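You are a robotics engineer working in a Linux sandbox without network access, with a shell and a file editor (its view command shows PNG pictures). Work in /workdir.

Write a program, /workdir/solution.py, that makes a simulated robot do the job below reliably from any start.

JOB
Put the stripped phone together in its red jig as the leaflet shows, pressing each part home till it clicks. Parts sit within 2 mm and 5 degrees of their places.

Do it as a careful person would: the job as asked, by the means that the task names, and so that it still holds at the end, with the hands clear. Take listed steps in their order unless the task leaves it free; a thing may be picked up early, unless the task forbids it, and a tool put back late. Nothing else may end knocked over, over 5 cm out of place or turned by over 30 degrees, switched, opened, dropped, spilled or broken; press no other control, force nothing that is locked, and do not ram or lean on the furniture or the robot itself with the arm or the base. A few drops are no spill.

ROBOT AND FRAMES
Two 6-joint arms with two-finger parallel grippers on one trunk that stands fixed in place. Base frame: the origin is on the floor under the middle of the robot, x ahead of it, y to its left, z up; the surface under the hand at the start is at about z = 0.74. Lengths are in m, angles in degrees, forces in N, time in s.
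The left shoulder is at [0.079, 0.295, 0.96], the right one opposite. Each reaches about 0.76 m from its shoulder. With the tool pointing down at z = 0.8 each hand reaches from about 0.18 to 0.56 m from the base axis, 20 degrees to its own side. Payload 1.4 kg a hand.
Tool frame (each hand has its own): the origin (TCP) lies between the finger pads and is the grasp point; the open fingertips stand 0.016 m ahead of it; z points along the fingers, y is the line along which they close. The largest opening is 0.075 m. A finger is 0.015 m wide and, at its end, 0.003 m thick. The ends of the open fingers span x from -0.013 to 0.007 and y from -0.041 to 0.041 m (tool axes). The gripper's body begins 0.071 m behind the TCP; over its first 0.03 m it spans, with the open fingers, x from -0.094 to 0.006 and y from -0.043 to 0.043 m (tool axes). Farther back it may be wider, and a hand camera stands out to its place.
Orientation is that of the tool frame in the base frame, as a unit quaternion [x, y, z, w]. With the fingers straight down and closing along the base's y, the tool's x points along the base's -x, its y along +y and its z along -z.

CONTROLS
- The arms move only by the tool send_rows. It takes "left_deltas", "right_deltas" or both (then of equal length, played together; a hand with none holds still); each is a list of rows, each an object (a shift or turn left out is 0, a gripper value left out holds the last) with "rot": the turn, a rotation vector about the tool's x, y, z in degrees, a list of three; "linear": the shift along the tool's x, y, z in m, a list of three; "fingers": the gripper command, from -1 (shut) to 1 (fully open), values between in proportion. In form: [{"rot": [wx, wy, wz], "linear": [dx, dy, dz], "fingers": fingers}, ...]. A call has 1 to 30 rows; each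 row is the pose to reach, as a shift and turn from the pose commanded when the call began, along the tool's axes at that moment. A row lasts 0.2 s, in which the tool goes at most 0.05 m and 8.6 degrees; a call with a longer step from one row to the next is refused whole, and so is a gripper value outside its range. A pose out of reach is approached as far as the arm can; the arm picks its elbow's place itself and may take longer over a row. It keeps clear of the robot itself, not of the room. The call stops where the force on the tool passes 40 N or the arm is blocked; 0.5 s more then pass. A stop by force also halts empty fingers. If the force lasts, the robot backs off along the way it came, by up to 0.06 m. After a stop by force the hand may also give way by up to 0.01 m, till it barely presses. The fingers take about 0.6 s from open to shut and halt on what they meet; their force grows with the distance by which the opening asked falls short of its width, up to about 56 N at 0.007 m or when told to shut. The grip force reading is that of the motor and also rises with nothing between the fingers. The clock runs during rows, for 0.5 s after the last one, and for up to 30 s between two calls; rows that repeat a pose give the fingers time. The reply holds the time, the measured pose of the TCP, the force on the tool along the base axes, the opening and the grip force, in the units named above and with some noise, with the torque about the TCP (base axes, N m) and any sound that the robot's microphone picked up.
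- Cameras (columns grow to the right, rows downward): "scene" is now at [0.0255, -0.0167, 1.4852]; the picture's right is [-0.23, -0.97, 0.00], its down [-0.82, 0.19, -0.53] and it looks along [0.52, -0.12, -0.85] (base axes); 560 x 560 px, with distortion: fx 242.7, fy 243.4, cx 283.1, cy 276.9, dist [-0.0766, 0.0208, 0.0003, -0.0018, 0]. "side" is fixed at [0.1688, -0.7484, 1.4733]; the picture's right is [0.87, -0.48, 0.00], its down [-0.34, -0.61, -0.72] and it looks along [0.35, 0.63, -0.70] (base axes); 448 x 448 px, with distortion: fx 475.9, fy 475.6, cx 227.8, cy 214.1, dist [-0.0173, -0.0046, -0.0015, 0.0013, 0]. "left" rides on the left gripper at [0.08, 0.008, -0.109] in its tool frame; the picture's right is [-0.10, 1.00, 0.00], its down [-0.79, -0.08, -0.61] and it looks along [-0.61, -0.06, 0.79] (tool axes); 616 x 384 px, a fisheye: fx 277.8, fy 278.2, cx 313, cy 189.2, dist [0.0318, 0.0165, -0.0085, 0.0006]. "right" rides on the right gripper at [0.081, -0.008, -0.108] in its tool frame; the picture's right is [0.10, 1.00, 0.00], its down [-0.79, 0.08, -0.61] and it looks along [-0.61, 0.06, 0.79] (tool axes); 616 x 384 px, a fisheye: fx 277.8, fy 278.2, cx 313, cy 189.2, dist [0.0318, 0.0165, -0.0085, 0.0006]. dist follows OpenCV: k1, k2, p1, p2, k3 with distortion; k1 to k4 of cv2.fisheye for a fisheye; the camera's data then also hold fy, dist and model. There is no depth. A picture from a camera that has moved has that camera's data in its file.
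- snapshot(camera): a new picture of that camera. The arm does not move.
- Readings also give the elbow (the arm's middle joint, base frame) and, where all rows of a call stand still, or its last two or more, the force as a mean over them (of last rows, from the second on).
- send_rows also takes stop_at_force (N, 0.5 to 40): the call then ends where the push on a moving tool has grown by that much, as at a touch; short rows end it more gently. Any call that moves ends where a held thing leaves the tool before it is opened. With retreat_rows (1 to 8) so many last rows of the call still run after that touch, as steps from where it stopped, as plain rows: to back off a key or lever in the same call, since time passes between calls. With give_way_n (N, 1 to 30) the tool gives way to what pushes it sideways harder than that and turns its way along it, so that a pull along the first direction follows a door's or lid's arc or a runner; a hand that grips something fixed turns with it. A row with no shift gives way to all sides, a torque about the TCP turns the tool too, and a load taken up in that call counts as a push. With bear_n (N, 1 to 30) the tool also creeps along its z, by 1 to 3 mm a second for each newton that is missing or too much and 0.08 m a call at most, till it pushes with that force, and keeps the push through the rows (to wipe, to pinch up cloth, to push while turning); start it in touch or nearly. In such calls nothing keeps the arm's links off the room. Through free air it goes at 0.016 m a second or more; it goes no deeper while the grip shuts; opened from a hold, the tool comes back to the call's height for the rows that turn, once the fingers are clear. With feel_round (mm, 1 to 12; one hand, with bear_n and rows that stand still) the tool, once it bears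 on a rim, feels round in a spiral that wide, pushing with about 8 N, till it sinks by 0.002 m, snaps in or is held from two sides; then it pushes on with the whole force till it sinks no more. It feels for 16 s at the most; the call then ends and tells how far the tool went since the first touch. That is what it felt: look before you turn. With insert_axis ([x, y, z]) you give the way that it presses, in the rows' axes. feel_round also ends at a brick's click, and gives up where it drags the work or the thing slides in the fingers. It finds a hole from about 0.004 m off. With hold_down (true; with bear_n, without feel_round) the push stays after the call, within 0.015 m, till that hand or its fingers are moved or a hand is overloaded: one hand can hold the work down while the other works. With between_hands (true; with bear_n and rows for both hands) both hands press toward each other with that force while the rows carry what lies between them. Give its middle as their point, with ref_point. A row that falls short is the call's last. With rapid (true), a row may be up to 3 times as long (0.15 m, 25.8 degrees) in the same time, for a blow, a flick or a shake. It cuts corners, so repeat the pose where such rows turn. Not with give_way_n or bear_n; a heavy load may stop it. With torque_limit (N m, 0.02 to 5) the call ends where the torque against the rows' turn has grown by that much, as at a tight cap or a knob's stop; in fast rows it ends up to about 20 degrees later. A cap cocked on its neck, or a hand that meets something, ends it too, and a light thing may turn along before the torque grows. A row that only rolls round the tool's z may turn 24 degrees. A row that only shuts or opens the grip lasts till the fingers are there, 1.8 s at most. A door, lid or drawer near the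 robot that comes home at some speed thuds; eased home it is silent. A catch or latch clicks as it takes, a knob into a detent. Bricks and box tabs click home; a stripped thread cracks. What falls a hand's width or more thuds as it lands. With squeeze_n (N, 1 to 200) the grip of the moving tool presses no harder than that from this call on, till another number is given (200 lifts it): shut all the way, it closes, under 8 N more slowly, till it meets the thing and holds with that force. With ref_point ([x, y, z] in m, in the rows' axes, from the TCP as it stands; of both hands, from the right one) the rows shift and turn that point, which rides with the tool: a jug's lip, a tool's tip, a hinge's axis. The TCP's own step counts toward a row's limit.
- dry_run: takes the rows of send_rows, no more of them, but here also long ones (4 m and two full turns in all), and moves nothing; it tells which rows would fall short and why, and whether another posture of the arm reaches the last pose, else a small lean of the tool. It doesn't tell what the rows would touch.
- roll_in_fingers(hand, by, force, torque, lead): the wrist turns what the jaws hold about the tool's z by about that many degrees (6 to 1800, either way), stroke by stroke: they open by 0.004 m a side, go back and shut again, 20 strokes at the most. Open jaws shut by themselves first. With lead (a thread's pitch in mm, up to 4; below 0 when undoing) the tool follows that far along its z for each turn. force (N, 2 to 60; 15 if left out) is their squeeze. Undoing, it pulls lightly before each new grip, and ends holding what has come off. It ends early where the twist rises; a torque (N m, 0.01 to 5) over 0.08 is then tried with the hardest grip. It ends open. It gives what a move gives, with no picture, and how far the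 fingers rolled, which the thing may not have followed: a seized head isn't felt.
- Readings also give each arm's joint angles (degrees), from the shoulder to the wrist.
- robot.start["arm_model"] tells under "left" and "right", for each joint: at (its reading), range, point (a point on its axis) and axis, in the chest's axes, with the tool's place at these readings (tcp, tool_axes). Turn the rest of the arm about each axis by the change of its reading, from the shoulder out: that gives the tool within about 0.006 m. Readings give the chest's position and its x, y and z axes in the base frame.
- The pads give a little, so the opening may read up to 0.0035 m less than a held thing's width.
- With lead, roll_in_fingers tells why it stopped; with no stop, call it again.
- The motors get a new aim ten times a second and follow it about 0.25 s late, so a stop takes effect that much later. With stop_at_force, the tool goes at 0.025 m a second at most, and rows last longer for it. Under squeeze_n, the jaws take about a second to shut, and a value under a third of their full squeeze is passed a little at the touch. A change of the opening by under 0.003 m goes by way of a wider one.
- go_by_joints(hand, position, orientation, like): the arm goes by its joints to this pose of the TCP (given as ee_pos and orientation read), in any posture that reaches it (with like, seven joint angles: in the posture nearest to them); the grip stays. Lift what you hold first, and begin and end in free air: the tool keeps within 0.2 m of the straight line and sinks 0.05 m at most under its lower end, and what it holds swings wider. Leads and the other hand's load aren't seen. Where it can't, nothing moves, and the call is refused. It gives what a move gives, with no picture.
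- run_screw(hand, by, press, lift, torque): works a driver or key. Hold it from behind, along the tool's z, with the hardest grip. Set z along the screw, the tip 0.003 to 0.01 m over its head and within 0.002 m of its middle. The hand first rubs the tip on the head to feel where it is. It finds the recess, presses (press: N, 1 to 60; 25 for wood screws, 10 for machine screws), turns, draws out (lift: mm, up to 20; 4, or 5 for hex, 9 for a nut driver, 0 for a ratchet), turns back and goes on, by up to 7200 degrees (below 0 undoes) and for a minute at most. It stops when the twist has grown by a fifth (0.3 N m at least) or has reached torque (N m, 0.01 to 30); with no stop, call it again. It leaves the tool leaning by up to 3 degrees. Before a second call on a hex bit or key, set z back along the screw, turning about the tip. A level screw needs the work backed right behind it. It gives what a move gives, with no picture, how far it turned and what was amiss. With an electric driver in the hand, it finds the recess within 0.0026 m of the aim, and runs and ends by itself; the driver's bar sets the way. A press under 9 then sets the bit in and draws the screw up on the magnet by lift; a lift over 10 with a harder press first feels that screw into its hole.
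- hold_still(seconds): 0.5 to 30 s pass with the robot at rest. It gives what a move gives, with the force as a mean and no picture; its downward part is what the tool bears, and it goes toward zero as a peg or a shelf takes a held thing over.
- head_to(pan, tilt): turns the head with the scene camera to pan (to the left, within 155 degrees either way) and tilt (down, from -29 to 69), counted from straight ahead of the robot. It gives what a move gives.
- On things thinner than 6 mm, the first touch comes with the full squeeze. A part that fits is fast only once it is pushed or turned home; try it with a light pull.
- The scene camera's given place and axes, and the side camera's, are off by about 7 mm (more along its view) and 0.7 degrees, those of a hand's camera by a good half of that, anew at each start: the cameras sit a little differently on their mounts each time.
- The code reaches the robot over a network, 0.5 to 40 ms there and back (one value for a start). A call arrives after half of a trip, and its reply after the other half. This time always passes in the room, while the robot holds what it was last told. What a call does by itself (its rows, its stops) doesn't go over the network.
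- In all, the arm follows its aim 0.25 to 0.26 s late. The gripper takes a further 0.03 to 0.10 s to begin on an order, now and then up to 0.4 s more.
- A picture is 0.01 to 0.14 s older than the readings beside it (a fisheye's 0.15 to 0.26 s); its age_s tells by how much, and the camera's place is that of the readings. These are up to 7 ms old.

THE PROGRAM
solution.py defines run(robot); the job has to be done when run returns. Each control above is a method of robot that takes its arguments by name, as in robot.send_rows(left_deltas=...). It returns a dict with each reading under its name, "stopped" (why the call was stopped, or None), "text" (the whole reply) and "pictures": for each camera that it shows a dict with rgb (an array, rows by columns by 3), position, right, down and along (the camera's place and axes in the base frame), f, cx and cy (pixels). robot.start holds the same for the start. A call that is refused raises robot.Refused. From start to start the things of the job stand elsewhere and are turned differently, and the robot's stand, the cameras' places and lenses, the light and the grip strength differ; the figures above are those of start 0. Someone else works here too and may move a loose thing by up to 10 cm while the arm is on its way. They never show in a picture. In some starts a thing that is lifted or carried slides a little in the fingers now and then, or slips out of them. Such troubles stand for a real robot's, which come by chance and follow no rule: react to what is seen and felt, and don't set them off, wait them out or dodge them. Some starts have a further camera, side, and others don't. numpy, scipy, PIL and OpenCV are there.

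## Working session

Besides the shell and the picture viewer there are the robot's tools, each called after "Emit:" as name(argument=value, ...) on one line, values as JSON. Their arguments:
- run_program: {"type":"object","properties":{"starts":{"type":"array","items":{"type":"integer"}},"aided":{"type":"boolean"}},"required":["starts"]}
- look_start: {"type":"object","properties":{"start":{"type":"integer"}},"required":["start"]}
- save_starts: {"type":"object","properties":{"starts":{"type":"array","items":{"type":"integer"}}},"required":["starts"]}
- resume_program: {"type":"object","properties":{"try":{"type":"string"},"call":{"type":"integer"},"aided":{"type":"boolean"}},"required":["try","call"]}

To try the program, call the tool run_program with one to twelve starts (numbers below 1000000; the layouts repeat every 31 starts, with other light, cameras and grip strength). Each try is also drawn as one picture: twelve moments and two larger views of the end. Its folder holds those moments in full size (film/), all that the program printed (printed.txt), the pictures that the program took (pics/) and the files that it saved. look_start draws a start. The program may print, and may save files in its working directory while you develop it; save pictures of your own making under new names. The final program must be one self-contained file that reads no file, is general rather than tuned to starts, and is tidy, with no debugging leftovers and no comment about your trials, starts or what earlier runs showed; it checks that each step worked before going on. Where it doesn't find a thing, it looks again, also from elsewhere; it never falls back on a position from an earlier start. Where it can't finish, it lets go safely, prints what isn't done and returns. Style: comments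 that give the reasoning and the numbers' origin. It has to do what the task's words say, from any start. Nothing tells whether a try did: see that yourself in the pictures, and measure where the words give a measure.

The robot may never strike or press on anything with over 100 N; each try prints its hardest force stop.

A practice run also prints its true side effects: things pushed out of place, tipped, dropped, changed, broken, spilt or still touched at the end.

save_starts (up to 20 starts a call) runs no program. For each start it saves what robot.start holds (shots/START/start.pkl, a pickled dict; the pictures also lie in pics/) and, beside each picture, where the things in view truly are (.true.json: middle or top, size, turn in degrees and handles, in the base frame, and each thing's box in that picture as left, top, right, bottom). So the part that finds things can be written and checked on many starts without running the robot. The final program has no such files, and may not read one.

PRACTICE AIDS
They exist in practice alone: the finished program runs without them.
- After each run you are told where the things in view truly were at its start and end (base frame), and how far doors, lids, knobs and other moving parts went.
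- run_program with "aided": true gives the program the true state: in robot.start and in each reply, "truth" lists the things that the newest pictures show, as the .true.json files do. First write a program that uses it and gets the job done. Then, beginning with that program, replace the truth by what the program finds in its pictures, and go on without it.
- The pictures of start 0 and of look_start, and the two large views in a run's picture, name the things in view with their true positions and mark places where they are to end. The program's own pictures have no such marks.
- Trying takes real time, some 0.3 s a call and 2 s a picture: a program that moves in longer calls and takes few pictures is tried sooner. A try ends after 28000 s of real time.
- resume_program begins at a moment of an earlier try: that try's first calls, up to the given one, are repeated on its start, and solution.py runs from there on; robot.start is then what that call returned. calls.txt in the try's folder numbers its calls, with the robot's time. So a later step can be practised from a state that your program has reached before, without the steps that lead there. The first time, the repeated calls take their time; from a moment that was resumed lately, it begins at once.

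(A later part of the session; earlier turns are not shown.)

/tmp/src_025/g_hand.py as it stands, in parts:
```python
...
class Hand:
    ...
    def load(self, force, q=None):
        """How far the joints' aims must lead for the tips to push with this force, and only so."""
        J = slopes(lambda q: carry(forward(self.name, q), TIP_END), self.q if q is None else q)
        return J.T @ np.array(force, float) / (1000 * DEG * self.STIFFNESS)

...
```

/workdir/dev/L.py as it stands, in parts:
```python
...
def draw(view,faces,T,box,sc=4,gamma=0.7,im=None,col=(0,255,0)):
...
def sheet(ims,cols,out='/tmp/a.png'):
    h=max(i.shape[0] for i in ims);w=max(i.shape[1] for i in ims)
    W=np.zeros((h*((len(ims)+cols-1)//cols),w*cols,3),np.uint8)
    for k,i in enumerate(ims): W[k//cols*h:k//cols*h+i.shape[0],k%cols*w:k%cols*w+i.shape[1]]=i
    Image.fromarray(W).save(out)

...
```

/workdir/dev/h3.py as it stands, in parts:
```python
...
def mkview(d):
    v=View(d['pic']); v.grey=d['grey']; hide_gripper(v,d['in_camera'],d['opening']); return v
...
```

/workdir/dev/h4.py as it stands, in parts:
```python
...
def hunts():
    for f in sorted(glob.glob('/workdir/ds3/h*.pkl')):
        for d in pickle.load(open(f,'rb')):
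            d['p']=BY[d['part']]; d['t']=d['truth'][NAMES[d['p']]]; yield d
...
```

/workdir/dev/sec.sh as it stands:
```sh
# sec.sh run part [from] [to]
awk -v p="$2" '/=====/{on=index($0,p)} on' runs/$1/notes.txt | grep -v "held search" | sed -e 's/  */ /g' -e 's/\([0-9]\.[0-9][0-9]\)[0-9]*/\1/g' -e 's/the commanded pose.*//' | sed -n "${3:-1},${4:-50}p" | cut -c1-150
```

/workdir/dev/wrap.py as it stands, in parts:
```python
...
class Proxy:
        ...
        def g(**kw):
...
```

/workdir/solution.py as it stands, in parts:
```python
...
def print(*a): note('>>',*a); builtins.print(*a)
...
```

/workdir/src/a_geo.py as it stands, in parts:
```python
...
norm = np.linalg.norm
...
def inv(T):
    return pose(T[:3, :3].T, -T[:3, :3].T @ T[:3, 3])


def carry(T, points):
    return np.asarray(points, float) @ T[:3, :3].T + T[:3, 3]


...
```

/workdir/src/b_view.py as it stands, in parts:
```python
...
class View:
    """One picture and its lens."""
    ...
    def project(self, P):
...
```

```bash
cd /workdir; sh dev/sec.sh 026_start45 shield 1 140; ls runs/026_start45 runs/026_start45/film
```

```text
 ===== ['copper shield'] 136 364.6 3
 pull by -90 40 0
 look 140 left ['small rest'] innov [0.14 0.06 0.45]
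 handle Grip(0, 0, 0) 23.59
 pulled [ 3.47 7.58 -0.17] [ 1.7 -0.7 -1.3] 23.59
 look 148 left ['small rest'] innov [ 0.48 -0.01 0.93]
 rest at [2.99 9.17 0.2 ]
 stage copper shield [506.98 47.35 753. ] -75.91 None
 relay left 1 Grip(90, 12, 0)
 look 151 left ['small rest'] innov [-0.36 -0.43 -0.75]
 locate copper shield 0.73 [-0. -0. 0.]
 fit [ 0.21 -0.45 0.19] 13.0 tilt [0. 0.03] TRUTH abs [496. 60.] yaw -74.0 tilt 0 z [13. 15.]
 pick miss [-1.46 -0.27 0.57 -0.11 -0.09 0.05] [-1. 0. 0.3]
 pick miss [-1.49 -0.59 0.48 -0.1 -0.09 0.05] [-1. 0.2 0.2]
 closed 17.0 20.0 [-1.59 -0.62 0.5 -0.1 -0.09 0.05]
 spot [310. -75.] -135.0 72.57 Grip(90, 28, 0)
 stage copper shield [309.39 -75.81 740. ] -135.05 Grip(90, 28, 0)
 look 160 right ['small rest'] innov [-1.52 -2.45 -0.96]
 locate copper shield 0.69 [-1.5 4.5 0. ]
 fit [-1.19 4.35 0.01] 0.0 tilt [0. 0.16] TRUTH abs [304. -67.] yaw -134.0 tilt 0 z [0. 2.]
 pick miss [ 0.02 0.15 0.31 -0.11 -0.46 0.04] [ 0. -0.8 6.7]
 pick miss [ 0.02 0.15 0.31 -0.11 -0.46 0.04] [ 0. -0.8 6.7]
 closed 16.9 19.8 [-0.39 0.23 0.56 -0.18 -0.94 0.1 ]
 [163 send_rows] ['stopped in row 15 (right hand): the held thing left the tool; 
 >> Setback: the right arm stopped: stopped in row 15 (right hand): the held thing left the tool; 
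 look 171 right ['small rest'] innov [-1.46 0.17 -0.15]
 hunt [427.17 -50.46 740. ] -143 0 0.78 TRUTH abs [416. -35.] yaw -143.0 tilt 180 z [0. 2.]
 hunt [427.22 -50.15 740. ] -145 0 0.80 TRUTH abs [416. -35.] yaw -143.0 tilt 180 z [0. 2.]
 hunt [431.14 -56.2 740. ] -143 0 0.15 TRUTH abs [416. -35.] yaw -143.0 tilt 180 z [0. 2.]
 hunt [422.8 -44.73 740. ] -143 0 0.15 TRUTH abs [416. -35.] yaw -143.0 tilt 180 z [0. 2.]
 hunt [412.27 -60.47 740. ] -141 0 0.03 TRUTH abs [416. -35.] yaw -143.0 tilt 180 z [0. 2.]
 stage copper shield [427.22 -50.15 740. ] -144.64 Grip(90, 28, 0)
 look 174 right ['small rest'] innov [-1.14 -1.31 -0.31]
 locate copper shield 0.72 [0. 0. 0.]
 fit [-0.23 -0.64 0.45] 0.0 tilt [0. 0.17] TRUTH abs [416. -35.] yaw -143.0 tilt 180 z [0. 2.]
 pick miss [-0.69 0.54 -0.01 0.09 -0.26 0.18] [-1.2 -0.4 5.3]
 pick miss [-0.69 0.54 -0.01 0.09 -0.26 0.18] [-1.2 -0.4 5.3]
 closed 16.9 19.6 [-0.82 0.56 0.06 0.19 -0.31 0.16]
 in hand [ 0.13 1.56 0. -0.16 -0.01 0.32] [0.12 0.17 0.11 0.16 0.15 0.41] 16.9
 look 178 right ['jig'] innov [ 0.51 -0.02 0.72]
 miss [0.09 3.39 9.31 0.3 0.03 0.5 ] [0.5 0.6 1.1] TRUTH [-0.4 3.3 0. ] tilt 180 z [20. 22.]
 miss [-0.65 1.47 5.21 0.1 -0.11 0.12] [ 1.2 0.5 -0.3] 
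 miss [-1.12 -0.2 4.71 0.21 0.15 0.06] [ 0.9 -0.4 0.3] 
 miss [-1.39 0.35 4.98 -0.04 0.03 0.04] [0. 0. 0.1] 
 miss [-0.35 1.3 5.59 0.2 0.26 0.09] [0.1 0.4 0.5] 
 miss [ 1.84 -0.66 3.22 -0.03 -0.28 -0.16] [-0.6 -0.5 1.3] 
 miss [ 1.04 -0.07 4.68 -0.05 -0. 0.15] [1. 0.5 1.4] TRUTH [ 0.6 -0.7 0. ] tilt 180 z [15. 18.]
 miss [-1.29 -0.49 3.82 0.22 0.07 -0.08] [0.8 0.5 0.5] 
 miss [-0.45 -0.75 2.79 -0.03 -0.08 0.01] [-0.7 0. 0.4] 
 in hand [-0.02 1.98 -0.07 -0.01 -0.02 0.1 ] [0.12 0.17 0.12 0.2 0.15 0.43] 16.9
 look 188 right ['jig'] innov [-0.37 0.43 -0.38]
 miss [-0.92 -0.82 2.94 0.12 -0.07 -0.18] [ 1.4 1.2 -0.5] TRUTH [-1.4 -1.7 -1. ] tilt 180 z [14. 16.]
 miss [ 0.22 -2.42 2.43 -0.68 -0.49 -0.03] [-1.9 -1. 0.8] 
 miss [ 0.03 0.14 3.79 -0. 0.14 -0.12] [-2.4 -1.4 0.6] 
 in hand [ 0.04 1.93 -0.12 -0.07 -0.02 0.21] [0.12 0.17 0.12 0.2 0.15 0.44] 16.9
 look 192 right ['jig'] innov [-0.05 0.03 0.19]
 miss [ 0.59 0.43 4.21 -0.05 0.23 0.01] [1.2 1.2 0.4] TRUTH [0.6 0.3 0. ] tilt 180 z [15. 17.]
 opened [ 0.59 0.23 4.01 -0.05 0.23 0.02]
 look 196 right ['jig'] innov [ 0.9 -1.72 -1.33]
 locate copper shield 0.57 [-1. -0.5 -0. ]
 fit [-1.11 0.35 0.77] 13.8 tilt [0. 0.13] TRUTH [-0.4 0.3 0. ] tilt 180 z [13. 15.]
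 lies [-0.47 0.77 0.78]
 touch [-0.19 -0.61 -2.78] [-2.1 -0.6 3.2] lean 12
 press 4 [ 0.09 -1.43 -3.65] [-2.2 -0.1 5.6]
 press 6 [-0.01 -1.53 -4.22] [-2.2 -0.2 8.2]
 look 203 right ['jig'] innov [0.24 0.24 0.29]
 locate copper shield 0.59 [-0. -1. -2.8]
 fit [-0.25 -0.81 -0.32] 13.8 tilt [0. 0.08] TRUTH [-0.4 0.3 0. ] tilt 180 z [13. 15.]
 lies [-0.69 -0.06 0.45]
 touch [-0.01 -0.91 -2.14] [ 0.3 -0.4 2.4] lean 12
 press 4 [ 0.57 -2.06 -3.48] [-5.1 -2.3 5.5]
 press 6 [ 0.67 -1.62 -3.97] [-5.5 -0.8 6.4]
 HOME? [] TRUTH [-0.4 1.3 0. ] tilt 180 z [13. 15.]
 stage copper shield [ 600.03 -108.86 753.8 ] -91.34 Grip(90, 28, 0)
 look 210 right ['jig'] innov [-0. 0.18 0.71]
 locate copper shield 0.59 [1. 2. 0.]
 fit [1.14 2.1 0.34] 13.8 tilt [0. 0.] TRUTH [-0.4 1.3 0. ] tilt 180 z [13. 15.]
 pick miss [ 1.44 -0.49 -0.43 0.07 0.05 -0.01] [-1.4 -0.8 0.1]
 pick miss [ 1.54 -0.39 -0.47 -0.05 0.06 0.02] [3.2 1.8 0.4]
 closed 19.2 15.8 [ 1.19 -0.4 -0.3 -0.05 -0.08 0.02]
 in hand [ 0.03 0.73 -0.06 -0.03 0.02 -0.12] [0.12 0.17 0.12 0.21 0.15 0.44] 16.9
 look 215 right ['jig'] innov [0.06 0.09 0.37]
 miss [-0.46 0.4 7.32 -0.13 0.09 -0.1 ] [0.9 0. 0.3] TRUTH [-0.4 -0.7 1. ] tilt 177 z [18. 21.]
 miss [ 0.42 -0.45 2.7 -0.37 -0.12 -0.26] [-3.3 -1.3 1.3] 
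 miss [-1.3 1.78 5.76 0.22 0.18 0.04] [ 1.2 -0.1 1.5] 
 miss [-0.08 -1.43 2.82 -0.24 -0.2 0.08] [-1.3 0. 0.8] 
 miss [-0.28 -0.33 5.95 0.21 0.14 0.15] [1.6 0.8 0.6] 
 miss [ 1.14 -0.44 5.34 0.21 0.14 0.15] [ 1.2 -0.3 1.1] 
 miss [-1.67 -0.37 2.63 -0.02 0.03 0.13] [-2.1 -0.4 1.8] TRUTH [-2.4 -1.7 1. ] tilt 177 z [13. 16.]
 miss [-1.13 0.62 5.41 -0.03 0.28 0.07] [0.4 0.1 0.3] 
 miss [ 0.66 0.25 2.34 0.08 0.09 -0.1 ] [-2.9 -2.1 2.3] 
 in hand [ 0.04 1.16 -0.17 -0.15 0.01 0.05] [0.13 0.18 0.13 0.2 0.15 0.45] 16.9
 look 225 right ['jig'] innov [-0.25 0.42 -0.55]
 miss [0.33 0.88 2.52 0.27 0.19 0.23] [3.4 0.9 1. ] TRUTH [-0.4 -0.7 1. ] tilt 178 z [13. 16.]
 opened [0.33 0.98 2.52 0.27 0.19 0.23]
 look 230 right ['jig'] innov [ 0.52 -1.62 -1.38]
 locate copper shield 0.64 [-0.5 -2. 0. ]
 fit [-0.44 -1.61 0.38] 13.8 tilt [0. 0.09] TRUTH [-0.4 -0.7 1. ] tilt 178 z [13. 16.]
 lies [-0.06 -0.75 0.61]
 touch [-0.39 -0.84 -2.37] [-3.2 -0.9 2.4] lean 12
 press 4 [-0.03 -2.17 -3.33] [-5. -1.5 4.3]
 press 6 [-0.09 -1.16 -4.19] [ 2. -0.2 6.7]
 look 237 right ['jig'] innov [-0.1 0.03 0.02]
 locate copper shield 0.56 [-0. 0. 0.]
 fit [-0.43 0.8 -0.51] 13.8 tilt [0. 0.04] TRUTH [-0.4 0.3 0. ] tilt 180 z [13. 15.]
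 lies [-0.49 0.04 0.1 ]
 touch [-0.29 -2.08 -2.31] [ 0.5 -0.2 3. ] lean 12
 press 4 [-0.1 -2.58 -3.49] [-5.3 -1.8 4.4]
 press 6 [ 0.19 -2.8 -4.05] [-0.1 -0.3 7.6]
 HOME? [] TRUTH [-0.4 0.3 -1. ] tilt 180 z [13. 15.]
 stage copper shield [ 600.17 -109.07 753.8 ] -91.70 Grip(90, 28, 0)
 look 244 right ['jig'] innov [0.21 0.41 1.05]
 locate copper shield 0.59 [ 1. -1. 0.]
 fit [ 0.44 -1.43 0.78] 13.8 tilt [0. 0.07] TRUTH [-0.4 0.3 -1. ] tilt 180 z [13. 15.]
 pick miss [ 0.53 0.34 -0.56 0.1 0.23 0.02] [-0.4 -0.3 0.5]
 pick miss [-0.61 0.62 -0.41 -0.13 -0.12 0.08] [0.3 0.7 0.6]
 pick miss [-0.42 0.12 -0.28 -0.13 -0.12 0.08] [ 1.1 -0.1 0.1]
 closed 16.8 18.0 [-0.77 0.31 -0.33 -0.13 -0.23 0.08]
 in hand [ 0.06 3.51 0.05 0.12 -0.02 0.27] [0.12 0.17 0.11 0.17 0.15 0.41] 16.8
 look 250 right ['jig'] innov [0.08 0.14 0.05]
 miss [-0.44 4.55 8.97 0.16 0.2 0.44] [-0.7 -0.6 0.7] TRUTH [-0.4 3.3 -1. ] tilt 180 z [20. 22.]
 miss [ 0.54 2.43 6.06 0.07 0.21 -0.02] [0.9 0.3 0.6] 
 miss [ 1.11 -0.07 1.9 0.08 -0.26 -0.02] [-2.9 -1.2 1.5] 
 miss [ 0.7 -0.8 3.04 -0.04 0.07 0.07] [-2.9 -1.4 2.7] 
 miss [-1.2 -0.31 3.24 -0.16 -0.01 -0.07] [-0.9 -0.5 1.2] 
 miss [ 0.73 0.34 3.78 0.08 0.05 -0.3 ] [ 0. -0.4 0.8] 
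 in hand [-0.02 3.95 -0.11 -0.06 -0.01 0.06] [0.12 0.18 0.13 0.2 0.15 0.45] 16.8
 look 257 right ['jig'] innov [-0.48 0.27 -0.29]
 miss [ 1.18 0.26 3.3 -0.27 0. -0.45] [-0.7 -0.6 -0.2] TRUTH [ 0.6 -1.7 -1. ] tilt 179 z [15. 17.]
 miss [ 1.54 -0.8 4.21 -0.07 0.11 0.04] [1.2 1. 0.9] 
 miss [-0.62 -0.25 4.46 0.07 -0.04 -0.23] [-0.1 -0.2 0.2] 
 miss [ 0.34 -0.52 5. -0.17 0. 0.02] [ 0.5 -1.1 1.7] 
 in hand [-0.02 3.75 -0.05 -0.07 -0.02 0.15] [0.12 0.17 0.12 0.2 0.15 0.45] 16.8
 look 262 right ['jig'] innov [ 0.05 0.37 -0.14]
 miss [ 0.77 -0.58 4.23 -0.14 -0.04 0.03] [ 1.3 0.8 -0.2] TRUTH [ 0.6 -1.7 -1. ] tilt 179 z [16. 18.]
 opened [ 0.64 -0.78 4.22 -0.15 0.04 0.17]
 look 266 right ['jig'] innov [ 0.5 -1.56 -1.66]
 locate copper shield 0.67 [ 0. -1.5 -2.8]
 fit [-0.7 -1.61 0.01] 13.8 tilt [0. 0.11] TRUTH [ 0.6 -1.7 -1. ] tilt 180 z [14. 16.]
 lies [ 0.11 -2.2 0.04]
runs/026_start45:
calls.txt
film
film.png
log.pkl
notes.txt
pics
printed.txt
solution.py

runs/026_start45/film:
00_0s.png
01_54s.png
02_100s.png
03_138s.png
04_207s.png
05_261s.png
06_372s.png
07_468s.png
08_648s.png
09_801s.png
10_1042s.png
11_1099s.png
```

```bash
cd /workdir; sh dev/sec.sh 026_start37 charging 1 50; export OMP_NUM_THREADS=1 OPENBLAS_NUM_THREADS=1; python3 dev/chas.py 'blue charging board' 026_start37 | tail -20; python3 dev/chas.py 'copper shield' 026_start45 | tail -20; cat dev/chas.py
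```

```text
 ===== ['charging board'] 179 464.4 5
 stage charging board [470.97 105.42 753. ] -87.51 None
 relay left 1 Grip(90, 0, 0)
 look 182 left ['small rest'] innov [ 0.02 0.08 -1.01]
 locate charging board 0.6 [-0. 0. -0.]
 fit [ 0.08 0.06 -0.01] 13.0 tilt [0. 0.08] TRUTH abs [475. 104.] yaw -87.0 tilt 0 z [13. 16.]
 pick miss [-1.26 0.02 -1.38 -0.02 -0.35 -0.07] [ 0.1 -0.6 1.3]
 pick miss [0.51 0.09 1.99 0.08 0.22 0.16] [0.9 0.1 0.4]
 pick miss [ 0.57 0.8 1.1 -0.15 0.21 -0.07] [-1. -0.1 0.2]
 pick miss [-0. 0.48 -0.09 -0.14 -0.02 -0.07] [-2.9 1.5 1.1]
 pick miss [-0. 0.18 -0.58 -0.26 -0.02 -0.07] [ 1. -1.4 0.1]
 closed 17.3 17.0 [-0. 0.18 -0.48 -0.26 -0.02 -0.07]
 spot [340. -75.] -90.0 80.97 Grip(90, 0, 0)
 stage charging board [341.11 -75.1 740. ] -89.92 Grip(90, 0, 0)
 look 193 right ['jig'] innov [-0.28 -0.52 -0.18]
 locate charging board 0.59 [-1. -3.5 -0. ]
 fit [-1.04 -3.44 0.82] 0.0 tilt [0. 0.03] TRUTH abs [343. -75.] yaw -88.0 tilt 0 z [0. 3.]
 pick miss [-0.12 0.67 0.42 -0.02 0. -0.05] [-0.9 -1.4 4.7]
 pick miss [-0.12 0.67 0.42 -0.02 0. -0.05] [-0.9 -1.4 4.7]
 closed 17.6 16.0 [-0.34 0.96 0.42 -0.02 0. -0.05]
 [196 send_rows] ['stopped in row 15 (right hand): the held thing left the tool; 
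 >> Setback: the right arm stopped: stopped in row 15 (right hand): the held thing left the tool; 
 look 204 right ['jig', 'large rest'] innov [-0.9 0.58 -1.16]
 hunt [ 486.49 -124.11 752. ] -93 0 0.13 TRUTH [ -30.7 -9.4 -169. ] tilt 90 z [10. 28.]
 hunt [492.63 -53.55 753.3 ] -93 8 0.36 TRUTH [ -30.7 -9.4 -169. ] tilt 90 z [10. 28.]
 hunt [454.73 -60.14 752.56] -90 4 0.22 TRUTH [ -30.7 -9.4 -169. ] tilt 90 z [10. 28.]
 hunt [ 428.17 -226.86 744.3 ] -104 0 0.09 TRUTH [ -30.7 -9.4 -169. ] tilt 90 z [10. 28.]
 hunt [ 415.64 -225.32 744.3 ] -101 0 0.08 TRUTH [ -30.7 -9.4 -169. ] tilt 90 z [10. 28.]
 look 207 right ['jig', 'large rest'] innov [0.17 0.15 0.63]
 hunt [ 470.55 -141.91 752. ] -90 0 0.11 TRUTH [ -30.7 -9.4 -169. ] tilt 90 z [10. 28.]
 hunt [ 458.01 -116.02 752. ] -166 0 0.10 TRUTH [ -30.7 -9.4 -169. ] tilt 90 z [10. 28.]
 hunt [ 439.27 -239.44 757.5 ] 95 0 0.05 TRUTH [ -30.7 -9.4 -169. ] tilt 90 z [10. 28.]
 hunt [ 411.92 -222.5 744.3 ] -95 0 0.07 TRUTH [ -30.7 -9.4 -169. ] tilt 90 z [10. 28.]
 hunt [ 481.66 -141.91 754. ] -174 0 0.20 TRUTH [ -30.7 -9.4 -169. ] tilt 90 z [10. 28.]
 look 209 right ['jig', 'large rest'] innov [-0.43 1.27 1.18]
 hunt [ 484.47 -124.39 752. ] -90 0 0.12 TRUTH [ -30.7 -9.4 -169. ] tilt 90 z [10. 28.]
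 hunt [490.28 -52.44 753.4 ] -93 11 0.32 TRUTH [ -30.7 -9.4 -169. ] tilt 90 z [10. 28.]
 hunt [ 461.84 -111.8 752. ] 29 0 0.19 TRUTH [ -30.7 -9.4 -169. ] tilt 90 z [10. 28.]
 hunt [453.16 -59.09 752.8 ] -89 0 0.17 TRUTH [ -30.7 -9.4 -169. ] tilt 90 z [10. 28.]
 hunt [ 399.79 -222.83 744.3 ] -98 0 0.09 TRUTH [ -30.7 -9.4 -169. ] tilt 90 z [10. 28.]
 look 211 right ['jig', 'small rest'] innov [ 0.96 -1.56 -1.52]
 hunt [ 490.86 -143.78 754. ] -90 0 0.11 TRUTH [ -30.7 -9.4 -169. ] tilt 90 z [10. 28.]
 hunt [493.78 -56.47 753. ] -177 7 0.21 TRUTH [ -30.7 -9.4 -169. ] tilt 90 z [10. 28.]
 hunt [454.1 -56. 752.8] -90 0 0.19 TRUTH [ -30.7 -9.4 -169. ] tilt 90 z [10. 28.]
 hunt [503.41 77.77 744.3 ] 90 0 0.10 TRUTH [ -30.7 -9.4 -169. ] tilt 90 z [10. 28.]
 hunt [562.76 80.36 744.3 ] 90 0 0.08 TRUTH [ -30.7 -9.4 -169. ] tilt 90 z [10. 28.]
 look 213 right ['large rest', 'jig'] innov [0.03 2.5 2.42]
 hunt [ 469.99 -147.62 752. ] -90 0 0.12 TRUTH [ -30.7 -9.4 -169. ] tilt 90 z [10. 28.]
 hunt [ 567.34 -288.93 754.5 ] -171 0 0.07 TRUTH [ -30.7 -9.4 -169. ] tilt 90 z [10. 28.]
 hunt [ 472.87 -155.67 753. ] 90 7 0.15 TRUTH [ -30.7 -9.4 -169. ] tilt 90 z [10. 28.]
026_start37 0 None [0.537, 0.089, 0.754] -77.0 0 [0.753, 0.756] 
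026_start37 29 send_rows [0.536, 0.089, 0.754] -77.0 0 [0.753, 0.756] 
026_start37 115 send_rows [0.536, 0.09, 0.754] -77.0 0 [0.753, 0.756] 
026_start37 116 send_rows [0.475, 0.104, 0.754] -87.0 0 [0.753, 0.756] 
026_start37 188 send_rows [0.474, 0.104, 0.754] -87.0 0 [0.753, 0.756] 
026_start37 189 send_rows [0.343, -0.075, 0.744] -89.0 0 [0.743, 0.746] 
026_start37 190 send_rows [0.343, -0.075, 0.741] -88.0 0 [0.74, 0.743] 
026_start37 195 send_rows [0.343, -0.074, 0.741] -88.0 0 [0.74, 0.743] 
026_start37 196 send_rows [0.465, -0.113, 0.759] 101.0 90 [0.75, 0.768] 
026_start45 388 send_rows [0.586, -0.088, 0.755] -91.0 177 [0.753, 0.756] 
026_start45 389 send_rows [0.588, -0.089, 0.757] -91.0 178 [0.756, 0.759] 
026_start45 390 send_rows [0.589, -0.09, 0.758] -91.0 177 [0.757, 0.76] 
026_start45 391 send_rows [0.587, -0.088, 0.757] -91.0 177 [0.756, 0.759] 
026_start45 394 send_rows [0.587, -0.088, 0.754] -91.0 178 [0.753, 0.756] 
026_start45 403 send_rows [0.587, -0.089, 0.755] -90.0 178 [0.753, 0.756] 
026_start45 404 send_rows [0.591, -0.09, 0.76] -91.0 178 [0.758, 0.761] 
026_start45 406 send_rows [0.588, -0.089, 0.759] -91.0 178 [0.757, 0.76] 
026_start45 407 send_rows [0.587, -0.089, 0.758] -91.0 178 [0.756, 0.759] 
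026_start45 410 send_rows [0.587, -0.089, 0.754] -90.0 178 [0.753, 0.756] 
026_start45 420 send_rows [0.586, -0.089, 0.755] -90.0 178 [0.753, 0.756] 
026_start45 421 send_rows [0.591, -0.089, 0.761] -89.0 177 [0.759, 0.762] 
026_start45 423 send_rows [0.587, -0.089, 0.757] -90.0 178 [0.755, 0.758] 
026_start45 424 send_rows [0.587, -0.089, 0.758] -90.0 177 [0.757, 0.76] 
026_start45 425 send_rows [0.587, -0.089, 0.759] -90.0 177 [0.757, 0.76] 
026_start45 427 send_rows [0.587, -0.089, 0.754] -90.0 178 [0.753, 0.756] 
026_start45 435 send_rows [0.587, -0.088, 0.754] -92.0 178 [0.753, 0.756] 
026_start45 451 send_rows [0.587, -0.089, 0.754] -92.0 178 [0.753, 0.756] 
026_start45 452 send_rows [0.358, -0.088, 0.741] -104.0 179 [0.74, 0.742] 
026_start45 454 send_rows [0.358, -0.088, 0.741] -104.0 180 [0.74, 0.742] 
exec(open('/workdir/dev/L.py').read())
for run in sys.argv[2:]:
    L=load(run); last=None
    for i,(t,r,c) in enumerate(L):
        for x in r.get('truth') or []:
            if x['name']==sys.argv[1]:
                k=(x['centre'],x['yaw'],x['tilt'],x['foot_top_z'])
                if k!=last: print(run,i,c and c[0],*k,r.get('heard') or '')
                last=k
```

```bash
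cd /workdir; cat dev/L.py; cat dev/slips.py; ls runs | awk -F_ '{print $1}' | sort | uniq -c | tail -14; du -sh runs; df -h /workdir | tail -1
```

```text
import glob,pickle,sys,time
from PIL import Image
exec(''.join(open(f).read() for f in sorted(glob.glob('/workdir/src/*.py'))))
np.set_printoptions(precision=2,suppress=True,linewidth=200)
def pics(L,h=None,tag=None):
    out=[]
    for i,(t,r,*c) in enumerate(L):
        if 'taken' in r and (tag is None or t==tag):
            for k,p in r['pictures'].items():
                if h in (None,k): out.append((i,k,p,r))
    return out
def load(run): return pickle.load(open(f'/workdir/runs/{run}/log.pkl','rb'))
def draw(view,faces,T,box,sc=4,gamma=0.7,im=None,col=(0,255,0)):
    x0,y0,x1,y1=box
    if im is None:
        im=(255*(view.rgb[y0:y1,x0:x1].clip(0,255)/255.)**gamma).astype(np.uint8)
        im=cv2.resize(im,None,fx=sc,fy=sc,interpolation=cv2.INTER_CUBIC)
    for f in faces:
        uv=(view.project(along_edges(silhouette(carry(T,f)),8))-(x0,y0)+.5)*sc-.5
        cv2.polylines(im,[np.round(uv*16).astype(np.int32)],True,col,1,cv2.LINE_AA,4)
    return im
def sheet(ims,cols,out='/tmp/a.png'):
    h=max(i.shape[0] for i in ims);w=max(i.shape[1] for i in ims)
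    W=np.zeros((h*((len(ims)+cols-1)//cols),w*cols,3),np.uint8)
    for k,i in enumerate(ims): W[k//cols*h:k//cols*h+i.shape[0],k%cols*w:k%cols*w+i.shape[1]]=i
    Image.fromarray(W).save(out)

def reading(r,h): return pose(Rotation.from_quat(r[h+'_orientation']).as_matrix(),1e3*np.array(r[h+'_ee_pos']))
def aims(L,h):
    """per log entry: list of commanded joint rows of that call (or None if unknown)"""
    A=None; out=[]
    for t,r,c in L:
        rows=[]
        if c and c[0]=='go_by_joints' and c[1]['hand']==h: A=pose(Rotation.from_quat(c[1]['orientation']).as_matrix(),1e3*np.array(c[1]['position'])); rows=[A]
        elif c and c[0]=='send_rows' and h+'_deltas' in c[1] and A is not None:
            rows=[A@step(np.r_[1e3*np.array(x['linear']),x['rot']]) for x in c[1][h+'_deltas']]; A=rows[-1]
            if 'bear_n' in c[1] or r['stopped']: A=None
        out.append((None if A is None else inverse(h,A),[inverse(h,a) for a in rows]))
    return out
def jac(h,q):
    T=forward(h,q)
    def f(x):
        U=forward(h,x); return np.r_[(U[:3,3]-T[:3,3])/1e3,Rotation.from_matrix(U[:3,:3]@T[:3,:3].T).as_rotvec()]
    return slopes(f,q)/DEG
exec(open('/workdir/dev/L.py').read()); import os
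for d in sorted(sum([glob.glob(f'/workdir/runs/{a}*') for a in sys.argv[1:]],[])):
    run=os.path.basename(d)
    if not os.path.exists(d+'/log.pkl'): continue
    L=load(run); T={}
    hist=[]
    for i,(t,r,c) in enumerate(L):
        for x in r.get('truth') or []: T[x['name']]=(i,x)
        hist.append(dict(T))
    for i,(t,r,c) in enumerate(L):
        if c and c[0]=='send_rows' and 'left the tool' in (r['stopped'] or ''):
            h='left' if 'left_deltas' in c[1] else 'right'
            tip=carry(reading(r,h),TIP_END); t0=carry(reading(L[i-1][1],h),TIP_END)
            n=min((k for k in hist[i-1] if 'rest' not in k and 'chassis' not in k),key=lambda k:norm(np.array(hist[i-1][k][1]['centre'])*1e3-t0))
            a=hist[i-1][n][1]; j=next((j for j in range(i+1,len(L)) if hist[j][n][0]>i),None); b=hist[j][n][1] if j else None
            print(run,i,h,n,re.search(r'row \d+',r['stopped'])[0],'of',len(c[1][h+'_deltas']),r.get('heard'),'from',t0.round(),'at',tip.round(),'| was',a['centre'],a['yaw'],'now',b and (b['centre'],b['yaw'],b['tilt'],b['foot_top_z']))
      1 013
      1 014
      2 015
      2 016
      2 017
      2 018
      4 019
      4 020
      8 021
     10 022
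     10 023
      1 024
     10 025
     10 026
6.2G	runs
/dev/vda        252G   11G   72G  13% /
```

```bash
cd /workdir; export OMP_NUM_THREADS=1 OPENBLAS_NUM_THREADS=1; python3 dev/slips.py 01 02 2>&1 | cut -c1-260; python3 - <<'E'
import glob,subprocess
for r in ['020','021','022','023','024','025','026']:
    print(r,[ (d.split('_start')[1], 'D' if 'FAKE' in open(d+'/solution.py').read() else '') for d in sorted(glob.glob(f'/workdir/runs/{r}*'))])
E
```

```text
017_start11 178 right macro camera row 5 of 12 None from [460. -95. 755.] at [470. -91. 774.] | was [0.488, -0.105, 0.756] -123.0 now ([0.494, -0.102, 0.754], -128.0, 2, [0.752, 0.757])
019_start11 342 right grey back panel row 7 of 7 None from [ 571. -388.  754.] at [ 572. -389.  756.] | was [0.567, -0.391, 0.754] -93.0 now ([0.554, -0.39, 0.753], -92.0, 14, [0.745, 0.762])
019_start17 189 right blue charging board row 3 of 9 None from [ 581. -187.  758.] at [ 585. -187.  782.] | was [0.575, -0.194, 0.753] -90.0 now ([0.578, -0.194, 0.753], -89.0, 2, [0.751, 0.754])
019_start17 200 right blue charging board row 5 of 12 None from [ 581. -190.  759.] at [ 581. -190.  779.] | was [0.578, -0.194, 0.753] -89.0 now ([0.574, -0.194, 0.752], -90.0, 0, [0.75, 0.753])
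019_start17 215 right blue charging board row 5 of 13 None from [ 579. -188.  758.] at [ 582. -189.  776.] | was [0.574, -0.194, 0.752] -90.0 now ([0.575, -0.194, 0.752], -90.0, 0, [0.75, 0.753])
019_start17 238 right blue charging board row 4 of 13 None from [ 576. -188.  758.] at [ 574. -188.  771.] | was [0.575, -0.194, 0.752] -90.0 now ([0.574, -0.194, 0.752], -90.0, 0, [0.75, 0.753])
019_start17 246 right blue charging board row 5 of 13 None from [ 580. -189.  758.] at [ 579. -189.  775.] | was [0.574, -0.195, 0.752] -90.0 now ([0.574, -0.194, 0.752], -90.0, 1, [0.751, 0.754])
019_start17 255 right blue charging board row 5 of 13 None from [ 577. -190.  758.] at [ 577. -191.  777.] | was [0.574, -0.195, 0.752] -90.0 now ([0.572, -0.194, 0.754], -91.0, 1, [0.752, 0.755])
019_start17 261 right blue charging board row 6 of 13 None from [ 578. -188.  759.] at [ 579. -189.  781.] | was [0.572, -0.194, 0.753] -91.0 now ([0.569, -0.194, 0.753], -90.0, 2, [0.751, 0.755])
019_start17 270 right blue charging board row 6 of 13 None from [ 575. -189.  760.] at [ 579. -188.  784.] | was [0.569, -0.194, 0.753] -90.0 now ([0.564, -0.194, 0.753], -91.0, 2, [0.751, 0.755])
019_start17 278 right blue charging board row 6 of 14 None from [ 569. -189.  759.] at [ 570. -189.  779.] | was [0.564, -0.194, 0.753] -91.0 now ([0.557, -0.194, 0.753], -91.0, 2, [0.752, 0.755])
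019_start17 287 right blue charging board row 6 of 15 None from [ 561. -188.  759.] at [ 558. -190.  776.] | was [0.557, -0.194, 0.753] -91.0 now ([0.55, -0.194, 0.754], -91.0, 3, [0.752, 0.755])
019_start17 296 right blue charging board row 5 of 16 None from [ 555. -188.  759.] at [ 555. -189.  777.] | was [0.55, -0.193, 0.754] -92.0 now ([0.546, -0.193, 0.754], -93.0, 3, [0.752, 0.756])
022_start17 103 right green main board row 6 of 10 None from [591. -84. 767.] at [594. -82. 786.] | was [0.586, -0.095, 0.757] -89.0 now ([0.588, -0.092, 0.753], -88.0, 3, [0.75, 0.756])
022_start20 307 right orange flex strip row 3 of 7 pop, pop from [ 522. -165.  756.] at [ 524. -165.  758.] | was [0.523, -0.152, 0.754] -89.0 now ([0.523, -0.152, 0.752], -92.0, 3, [0.748, 0.755])
022_start3 255 right white phone battery row 12 of 22 None from [ 433. -278.  753.] at [ 483. -160.  785.] | was [0.433, -0.278, 0.755] -100.0 now ([0.487, -0.182, 0.75], -89.0, 14, [0.74, 0.76])
022_start3 435 left twin lens bezel row 12 of 29 None from [508. 197. 748.] at [439.  35. 779.] | was [0.51, 0.198, 0.754] -120.0 now ([0.508, 0.162, 0.752], -77.0, 90, [0.745, 0.76])
022_start4 97 right green main board row 9 of 9 None from [483. -97. 756.] at [483. -94. 755.] | was [0.484, -0.097, 0.757] -90.0 now ([0.486, -0.096, 0.753], -91.0, 0, [0.752, 0.755])
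022_start4 116 right green main board row 4 of 9 snap from [485. -96. 754.] at [488. -92. 775.] | was [0.485, -0.095, 0.754] -90.0 now ([0.487, -0.095, 0.753], -91.0, 2, [0.751, 0.755])
022_start4 192 right blue charging board row 10 of 20 None from [362. -71. 740.] at [ 432. -122.  785.] | was [0.363, -0.071, 0.742] -93.0 now ([0.364, -0.071, 0.741], -92.0, 0, [0.74, 0.743])
022_start4 344 right orange flex strip row 2 of 7 None from [ 474. -164.  754.] at [ 474. -164.  755.] | was [0.474, -0.153, 0.754] -90.0 now ([0.474, -0.152, 0.754], -89.0, 0, [0.753, 0.755])
022_start6 742 right grey back panel row 1 of 7 None from [ 589. -345.  750.] at [ 593. -346.  753.] | was [0.587, -0.349, 0.754] -98.0 now ([0.596, -0.35, 0.754], -97.0, 0, [0.753, 0.755])
023_start4 225 right white phone battery row 11 of 25 None from [ 314. -358.  755.] at [ 412. -300.  790.] | was [0.314, -0.355, 0.755] -81.0 now ([0.335, -0.348, 0.753], -82.0, 15, [0.745, 0.762])
025_start0 62 right macro camera row 1 of 9 None from [458. -90. 756.] at [458. -90. 758.] | was [0.462, -0.099, 0.754] -90.0 now ([0.462, -0.099, 0.754], -90.0, 0, [0.752, 0.756])
025_start0 181 right copper shield row 18 of 25 None from [346. -63. 740.] at [494. -77. 793.] | was [0.352, -0.075, 0.741] -89.0 now ([0.496, -0.083, 0.755], -90.0, 0, [0.754, 0.756])
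025_start2 293 right copper shield row 12 of 27 None from [376. -50. 739.] at [460. -73. 791.] | was [0.38, -0.062, 0.741] -131.0 now ([0.454, -0.074, 0.741], -115.0, 0, [0.74, 0.742])
025_start2 405 right black loudspeaker row 1 of 9 None from [ 553. -242.  758.] at [ 553. -242.  759.] | was [0.551, -0.246, 0.754] 0.0 now ([0.551, -0.246, 0.754], 0.0, 180, [0.752, 0.756])
025_start24 359 right white phone battery row 9 of 9 None from [ 477. -194.  754.] at [ 478. -195.  756.] | was [0.477, -0.199, 0.758] -90.0 now ([0.477, -0.199, 0.754], -90.0, 0, [0.752, 0.756])
025_start24 461 right silver inner frame row 8 of 9 None from [ 477. -185.  757.] at [ 478. -185.  765.] | was [0.477, -0.19, 0.759] -90.0 now ([0.484, -0.187, 0.758], -89.0, 7, [0.749, 0.768])
025_start9 80 left green main board row 22 of 24 None from [472.  43. 752.] at [319. -79. 747.] | was [0.473, 0.046, 0.755] -79.0 now ([0.316, -0.074, 0.742], -87.0, 0, [0.74, 0.743])
025_start9 469 right orange flex strip row 5 of 7 snap from [ 478. -254.  758.] at [ 482. -254.  760.] | was [0.473, -0.251, 0.755] -90.0 now ([0.477, -0.249, 0.755], -90.0, 2, [0.754, 0.757])
025_start9 620 right twin lens bezel row 4 of 9 None from [ 463. -184.  766.] at [ 465. -182.  780.] | was [0.461, -0.192, 0.767] 90.0 now ([0.463, -0.188, 0.761], 83.0, 5, [0.759, 0.763])
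026_start33 186 right copper shield row 2 of 7 None from [ 542. -135.  756.] at [ 543. -136.  757.] | was [0.539, -0.142, 0.754] -90.0 now ([0.538, -0.142, 0.756], -89.0, 11, [0.753, 0.759])
026_start37 196 right blue charging board row 15 of 21 None from [343. -66. 741.] at [ 486. -132.  797.] | was [0.343, -0.074, 0.741] -88.0 now ([0.465, -0.113, 0.759], 101.0, 90, [0.75, 0.768])
026_start45 163 right copper shield row 15 of 30 None from [300. -73. 739.] at [424. -37. 791.] | was [0.304, -0.068, 0.741] -134.0 now ([0.416, -0.035, 0.741], -143.0, 180, [0.74, 0.742])
026_start61 361 right grey back panel row 9 of 9 None from [ 474. -144.  760.] at [ 474. -143.  761.] | was [0.478, -0.141, 0.762] -90.0 now ([0.481, -0.141, 0.759], -90.0, 0, [0.758, 0.76])
020 [('0', ''), ('11', ''), ('17', ''), ('7', '')]
021 [('11', ''), ('14', ''), ('17', ''), ('2', ''), ('20', ''), ('25', ''), ('5', ''), ('9', '')]
022 [('1', ''), ('14', ''), ('17', ''), ('2', ''), ('20', ''), ('25', ''), ('3', ''), ('4', ''), ('5', ''), ('6', '')]
023 [('1', ''), ('14', ''), ('16', ''), ('17', ''), ('20', ''), ('25', ''), ('26', ''), ('3', ''), ('4', ''), ('6', '')]
024 [('14', '')]
025 [('0', 'D'), ('12', 'D'), ('14', 'D'), ('19', 'D'), ('2', 'D'), ('24', 'D'), ('25', 'D'), ('28', 'D'), ('4', 'D'), ('9', 'D')]
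026 [('33', ''), ('37', ''), ('38', ''), ('40', ''), ('43', ''), ('45', ''), ('46', ''), ('56', ''), ('58', ''), ('61', '')]
```

```bash
cd /workdir; cat dev/dump4.py dev/h4.py dev/h6.py; ls -la ds3 | head -30
```

```text
# hunt views with the camera pose in the true frame
exec(open('/workdir/dev/L.py').read()); import re
def note(*a): pass
exec(open('/workdir/dev/wrap.py').read().split('final_run=run')[1].split("def true_pose")[1].join(['def true_pose','']))
class Fake:
    def __init__(s,r): s.start=r; s.n=0; s.truth={}
    def snapshot(s,camera): return s.cur
for run in sys.argv[1:]:
    L=load(run); want={}; part=None; first=True
    for l in open(f'/workdir/runs/{run}/notes.txt'):
        m=re.search(r"===== \['(.*?)'",l)
        if m: part=m.group(1)
        m=re.search(r'look (\d+) ',l)
        if m: n=int(m.group(1))
        if l.split()[:1]==['hunt']:
            if n not in want: want[n]=(part,first)
            first=False
        elif not m: first=True
    R=Fake(L[0][1]); job=Job(R); K=job.reckoning; out=[]; seen=set(); lastT={}
    for i,(t,r,c) in enumerate(L):
        for x in r.get('truth') or []: R.truth[x['name']]=x
        if i>max(want,default=0): break
        if not c or c[0]!='snapshot' or c[1]['camera']=='scene': continue
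        for p,nm in ((JIG,'bare chassis'),(SMALL,'small parts rest'),(LARGE,'large parts rest')):
            if nm in R.truth:
                T=true_pose(R,nm,740)
                if p is JIG: T=flat(round((T[0,3]-28)/50)*50+28,round((T[1,3]+40)/50)*50-40,740,-90)
                if p not in lastT or abs(T-lastT[p]).max()>2: K.put(p.name,T,(0.01,0.01) if p is JIG else (1,0.7)); lastT[p]=T
            elif p.name not in K.slot: K.put(p.name,flat(2000,0,740),(1,1))
        hand=job.left if c[1]['camera']=='left' else job.right
        if i not in want and i>120 and i%3: continue
        hand.take(r); R.cur=r; view=hand.look()
        if hand not in seen:
            p=SMALL if hand is job.left else LARGE
            S,sc=search(view,p,inv(hand.camera())@job.place(p),55,10)
            if hand.sight(view,p,S): seen.add(hand)
        job.look(hand,view)
        if i in want:
            out.append(dict(run=run,i=i,part=want[i][0],first=want[i][1],hand=hand.name,pic=hand.picture,opening=hand.opening,in_camera=hand.in_camera,grey=view.grey,camera=hand.camera(),tip=hand.tip(),plates={p.name:job.place(p) for p in (JIG,SMALL,LARGE)},seen=[p.name for p in view.plates],truth=dict(R.truth)))
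    pickle.dump(out,open(f'/workdir/ds3/h{run}.pkl','wb')); print(run,len(out),sum(bool(o['seen']) for o in out),flush=True); del L
exec(open('/workdir/dev/h3.py').read().split("class H")[0])
NAMES={MACRO:'macro camera',CAMERA:'main camera',BOARD:'green main board',SHIELD:'copper shield',SPEAKER:'black loudspeaker',CHARGER:'blue charging board',MOTOR:'vibration motor',BATTERY:'white phone battery',FLEX:'orange flex strip',COVER:'black board cover',FRAME:'silver inner frame',PANEL:'grey back panel',BEZEL:'twin lens bezel'}
def hunts():
    for f in sorted(glob.glob('/workdir/ds3/h*.pkl')):
        for d in pickle.load(open(f,'rb')):
            d['p']=BY[d['part']]; d['t']=d['truth'][NAMES[d['p']]]; yield d
def mkjob(d):
    job=Job.__new__(Job); job.reckoning=K=Reckoning(); job.not_at=[]
    for n,T in d['plates'].items(): K.put(n,T,(1,1))
    job.fitted=ORDER[:ORDER.index(d['p'])]; job.lies={p:job.seat(p) for p in job.fitted}
    for p in job.fitted:
        t=d['truth'][NAMES[p]]
        if norm(1e3*np.array(t['centre'][:2])-job.seat(p)[:2,3])>8: job.lies[p]=tp(t)
    return job
exec(open('/workdir/dev/h4.py').read())
want=[tuple(a.split(':')) for a in sys.argv[1:]]; ims=[]
for d in hunts():
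    if (d['run'][9:],str(d['i'])) not in want: continue
    t=d['t']; p=d['p']
    out=d['tip'][:2]-FOOT[d['hand']][:2]; c=1e3*np.array(t['centre']); spot=d['tip'][:2]-30*out/norm(out)
    if d['first'] and norm(out)>435: spot=c[:2]+(15,-10)
    job=mkjob(d); v=mkview(d); im=None; s=d['run'][9:]+' %d'%d['i']
    for k,(P,sc) in enumerate(job.candidates(d['camera'],v,p,flat(*spot,740,-90))):
        if im is None: free=v.free.copy()
        im=draw(v,p.faces[1:2] or p.faces,inv(d['camera'])@P,(0,0,616,384),1,im=im,col=[(0,255,0),(255,255,0),(0,255,255),(255,0,255)][k]); s+=' %.2f'%sc
    im[free<.5]=(im[free<.5]*0.7+(60,0,0)).clip(0,255); cv2.putText(im,s,(5,20),0,.6,(255,255,0)); ims.append(im)
    cv2.circle(im,tuple(v.project(carry(inv(d['camera']),c)).round().astype(int).tolist()),2,(0,0,255),-1)
sheet(ims,2)
total 899964
drwxr-xr-x  2 agent agent     4096 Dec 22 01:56 .
drwxr-xr-x 11 agent agent     4096 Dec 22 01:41 ..
-rw-r--r--  1 agent agent 20618012 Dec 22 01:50 022_start14.pkl
-rw-r--r--  1 agent agent 46212278 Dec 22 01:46 022_start17.pkl
-rw-r--r--  1 agent agent 46211181 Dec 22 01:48 022_start2.pkl
-rw-r--r--  1 agent agent 46922675 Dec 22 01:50 022_start5.pkl
-rw-r--r--  1 agent agent 45500676 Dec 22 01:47 023_start1.pkl
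-rw-r--r--  1 agent agent  5688101 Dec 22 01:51 023_start14.pkl
-rw-r--r--  1 agent agent 16351982 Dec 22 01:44 023_start16.pkl
-rw-r--r--  1 agent agent 46922746 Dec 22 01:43 023_start17.pkl
-rw-r--r--  1 agent agent 45500531 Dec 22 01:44 023_start20.pkl
-rw-r--r--  1 agent agent  8531964 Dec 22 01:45 023_start25.pkl
-rw-r--r--  1 agent agent 49055275 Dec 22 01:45 023_start26.pkl
-rw-r--r--  1 agent agent 51188440 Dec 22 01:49 023_start3.pkl
-rw-r--r--  1 agent agent 48344703 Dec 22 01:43 023_start6.pkl
-rw-r--r--  1 agent agent 15697063 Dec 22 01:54 h025_start0.pkl
-rw-r--r--  1 agent agent 38525371 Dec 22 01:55 h025_start12.pkl
-rw-r--r--  1 agent agent 63497115 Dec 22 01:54 h025_start14.pkl
-rw-r--r--  1 agent agent 20688620 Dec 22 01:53 h025_start19.pkl
-rw-r--r--  1 agent agent 70628389 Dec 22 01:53 h025_start2.pkl
-rw-r--r--  1 agent agent 30676498 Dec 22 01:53 h025_start24.pkl
-rw-r--r--  1 agent agent 35667898 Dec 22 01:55 h025_start25.pkl
-rw-r--r--  1 agent agent 57074409 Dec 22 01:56 h025_start28.pkl
-rw-r--r--  1 agent agent 75623573 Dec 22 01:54 h025_start4.pkl
-rw-r--r--  1 agent agent 36381623 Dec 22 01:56 h025_start9.pkl
```

```bash
cd /workdir; export OMP_NUM_THREADS=1 OPENBLAS_NUM_THREADS=1; sed -i 's/S,sc=search(view,p,inv(hand.camera())@job.place(p),55,10)/S,sc=next(search(view,p,inv(hand.camera())@job.place(p),55,10))/' dev/dump4.py; (python3 dev/dump4.py 026_start37 026_start45 & python3 dev/dump4.py 022_start3; wait); head -20 dev/h3.py; cat > dev/u1.py <<'E'
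exec(open('/workdir/dev/h4.py').read())
seen={}
for d in hunts():
    t=d['t']; key=(d['run'],d['part'],round(t['tilt']/30),tuple(np.round(np.array(t['centre'][:2])*50)))
    seen.setdefault(key,[]).append((d['i'],t['centre'],t['yaw'],t['tilt'],t['foot_top_z']))
for k,v in seen.items():
    if k[2]>0: print(k[:2],len(v),[x[0] for x in v[:4]],v[0][1:])
print(len(seen))
E
python3 dev/u1.py
```

```text
022_start3 58 58
026_start37 105 105
026_start45 3 3
exec(open('/workdir/dev/L.py').read()); import collections
def note(*a): pass
BY={p.name:p for p in ORDER}
def tp(t,z=None): return flat(t['centre'][0]*1e3,t['centre'][1]*1e3,t['foot_top_z'][0]*1e3 if z is None else z,t['yaw'])
def mkview(d):
    v=View(d['pic']); v.grey=d['grey']; hide_gripper(v,d['in_camera'],d['opening']); return v
class H: pass
def held_errors(files,fn=None):
    E=collections.defaultdict(list)
    for f in files:
        for d in pickle.load(open(f,'rb')):
            if d['kind']!='held' or not d['truth'][0]: continue
            p=BY[d['part']]; job=Job.__new__(Job); job.right=H(); job.right.in_camera=d['in_camera']; job.right.opening=d['opening']
            g=Grip(p,*d['grip'])
            try: h=job.measure_hold(mkview(d),g,d['held'])
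            except Setback: E[p.name].append((d['run'],d['i'],g.lean,9,9,9)); continue
            m=offset(d['camera']@d['in_camera']@h,d['jig']@p.seat); t=offset(tp(d['truth'][0]),tp(d['truth'][1],740)@p.seat)
            m0=offset(d['camera']@d['in_camera']@d['held'],d['jig']@p.seat)
            e=turn(2,-g.heading)[:2,:2]@(m-t)[:2]; e0=turn(2,-g.heading)[:2,:2]@(m0-t)[:2]
            E[p.name].append((d['run'],d['i'],g.lean,e[0],e[1],e0[0]))
('022_start3', 'lens bezel') 58 [447, 458, 460, 462] ([0.508, 0.162, 0.752], -77.0, 90, [0.745, 0.76])
('025_start0', 'flex strip') 4 [349, 351, 353, 355] ([0.541, -0.185, 0.741], -86.0, 180, [0.74, 0.742])
('025_start0', 'board cover') 1 [395] ([0.438, -0.079, 0.752], -119.0, 16, [0.74, 0.764])
('025_start12', 'vibration motor') 42 [268, 270, 272, 274] ([0.488, 0.16, 0.747], 60.0, 180, [0.745, 0.748])
('025_start14', 'copper shield') 7 [157, 159, 161, 163] ([0.579, 0.021, 0.754], -139.0, 90, [0.745, 0.763])
('025_start14', 'copper shield') 3 [181, 183, 191] ([0.579, 0.018, 0.751], -73.0, 36, [0.745, 0.757])
('025_start14', 'charging board') 63 [249, 251, 253, 256] ([0.549, 0.008, 0.746], -157.0, 180, [0.745, 0.748])
('025_start2', 'macro camera') 49 [73, 75, 77, 80] ([0.528, 0.002, 0.749], -54.0, 90, [0.745, 0.754])
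('025_start2', 'loudspeaker') 28 [335, 337, 339, 341] ([0.566, -0.231, 0.752], -13.0, 170, [0.748, 0.756])
('025_start2', 'back panel') 1 [672] ([0.581, -0.258, 0.751], -93.0, 19, [0.74, 0.762])
('025_start24', 'vibration motor') 35 [221, 223, 225, 227] ([0.358, -0.08, 0.745], -64.0, 90, [0.738, 0.752])
('025_start25', 'lens bezel') 1 [541] ([0.541, -0.076, 0.754], -88.0, 45, [0.748, 0.76])
('025_start28', 'main camera') 49 [117, 119, 121, 124] ([0.471, -0.064, 0.752], 136.0, 170, [0.748, 0.756])
('025_start28', 'flex strip') 21 [506, 508, 510, 512] ([0.513, -0.367, 0.754], -88.0, 59, [0.745, 0.763])
('025_start4', 'charging board') 49 [221, 223, 225, 228] ([0.506, 0.014, 0.744], 126.0, 163, [0.74, 0.748])
('025_start4', 'vibration motor') 35 [380, 382, 384, 386] ([0.38, 0.122, 0.75], -150.0, 90, [0.745, 0.755])
('025_start4', 'back panel') 1 [699] ([0.527, -0.347, 0.752], -86.0, 17, [0.74, 0.763])
('025_start9', 'vibration motor') 42 [238, 240, 242, 245] ([0.378, -0.04, 0.745], -61.0, 90, [0.738, 0.752])
('025_start9', 'lens bezel') 2 [604, 606] ([0.456, -0.144, 0.747], 81.0, 25, [0.74, 0.755])
('026_start37', 'charging board') 105 [204, 207, 209, 211] ([0.465, -0.113, 0.759], 101.0, 90, [0.75, 0.768])
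('026_start45', 'copper shield') 1 [171] ([0.416, -0.035, 0.741], -143.0, 180, [0.74, 0.742])
('026_start45', 'copper shield') 2 [440, 443] ([0.587, -0.088, 0.754], -92.0, 178, [0.753, 0.756])
86
```

```bash
cd /workdir; export OMP_NUM_THREADS=1 OPENBLAS_NUM_THREADS=1; cat > dev/u2.py <<'E'
exec(open('/workdir/dev/h4.py').read())
seen={}; out=[]
for d in hunts():
    t=d['t']
    if t['tilt']<40: continue
    key=(d['run'],d['part'],round(t['tilt']/30),tuple(np.round(np.array(t['centre'][:2])*50)))
    L=seen.setdefault(key,[])
    if len(L)<7: L.append(d)
pickle.dump(seen,open('/workdir/ds3/upset.pk','wb'))
ims=[]
for key,L in seen.items():
    good=[]
    for d in L:
        v=mkview(d); c=carry(inv(d['camera']),1e3*np.array(d['t']['centre'])); u=v.project(c).round().astype(int)
        if 30<u[0]<586 and 30<u[1]<354 and v.free[u[1],u[0]]: good.append((norm(c),d['i'],u,d))
    for dist,i,u,d in sorted(good,key=lambda g:g[0])[:2]:
        im=draw(View(d['pic']),[],None,(u[0]-30,u[1]-30,u[0]+30,u[1]+30),3,gamma=0.8)
        cv2.putText(im,'%s %s %d'%(key[0][2:3]+key[0][9:],key[1].split()[-1][:7],d['t']['tilt']),(2,12),0,.42,(255,255,0)); cv2.putText(im,'%d %.0f'%(i,dist),(2,175),0,.42,(255,255,0)); ims.append(im)
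sheet(ims,8)
E
python3 dev/u2.py; python3 - <<'E'
import pickle
d=pickle.load(open('/workdir/ds3/h026_start37.pkl','rb'))[0]
print(d['truth']['blue charging board'])
E
```

```text
{'name': 'blue charging board', 'centre': [0.465, -0.113, 0.759], 'size': [0.018, 0.019, 0.003], 'yaw': 101.0, 'tilt': 90, 'foot_top_z': [0.75, 0.768]}
```

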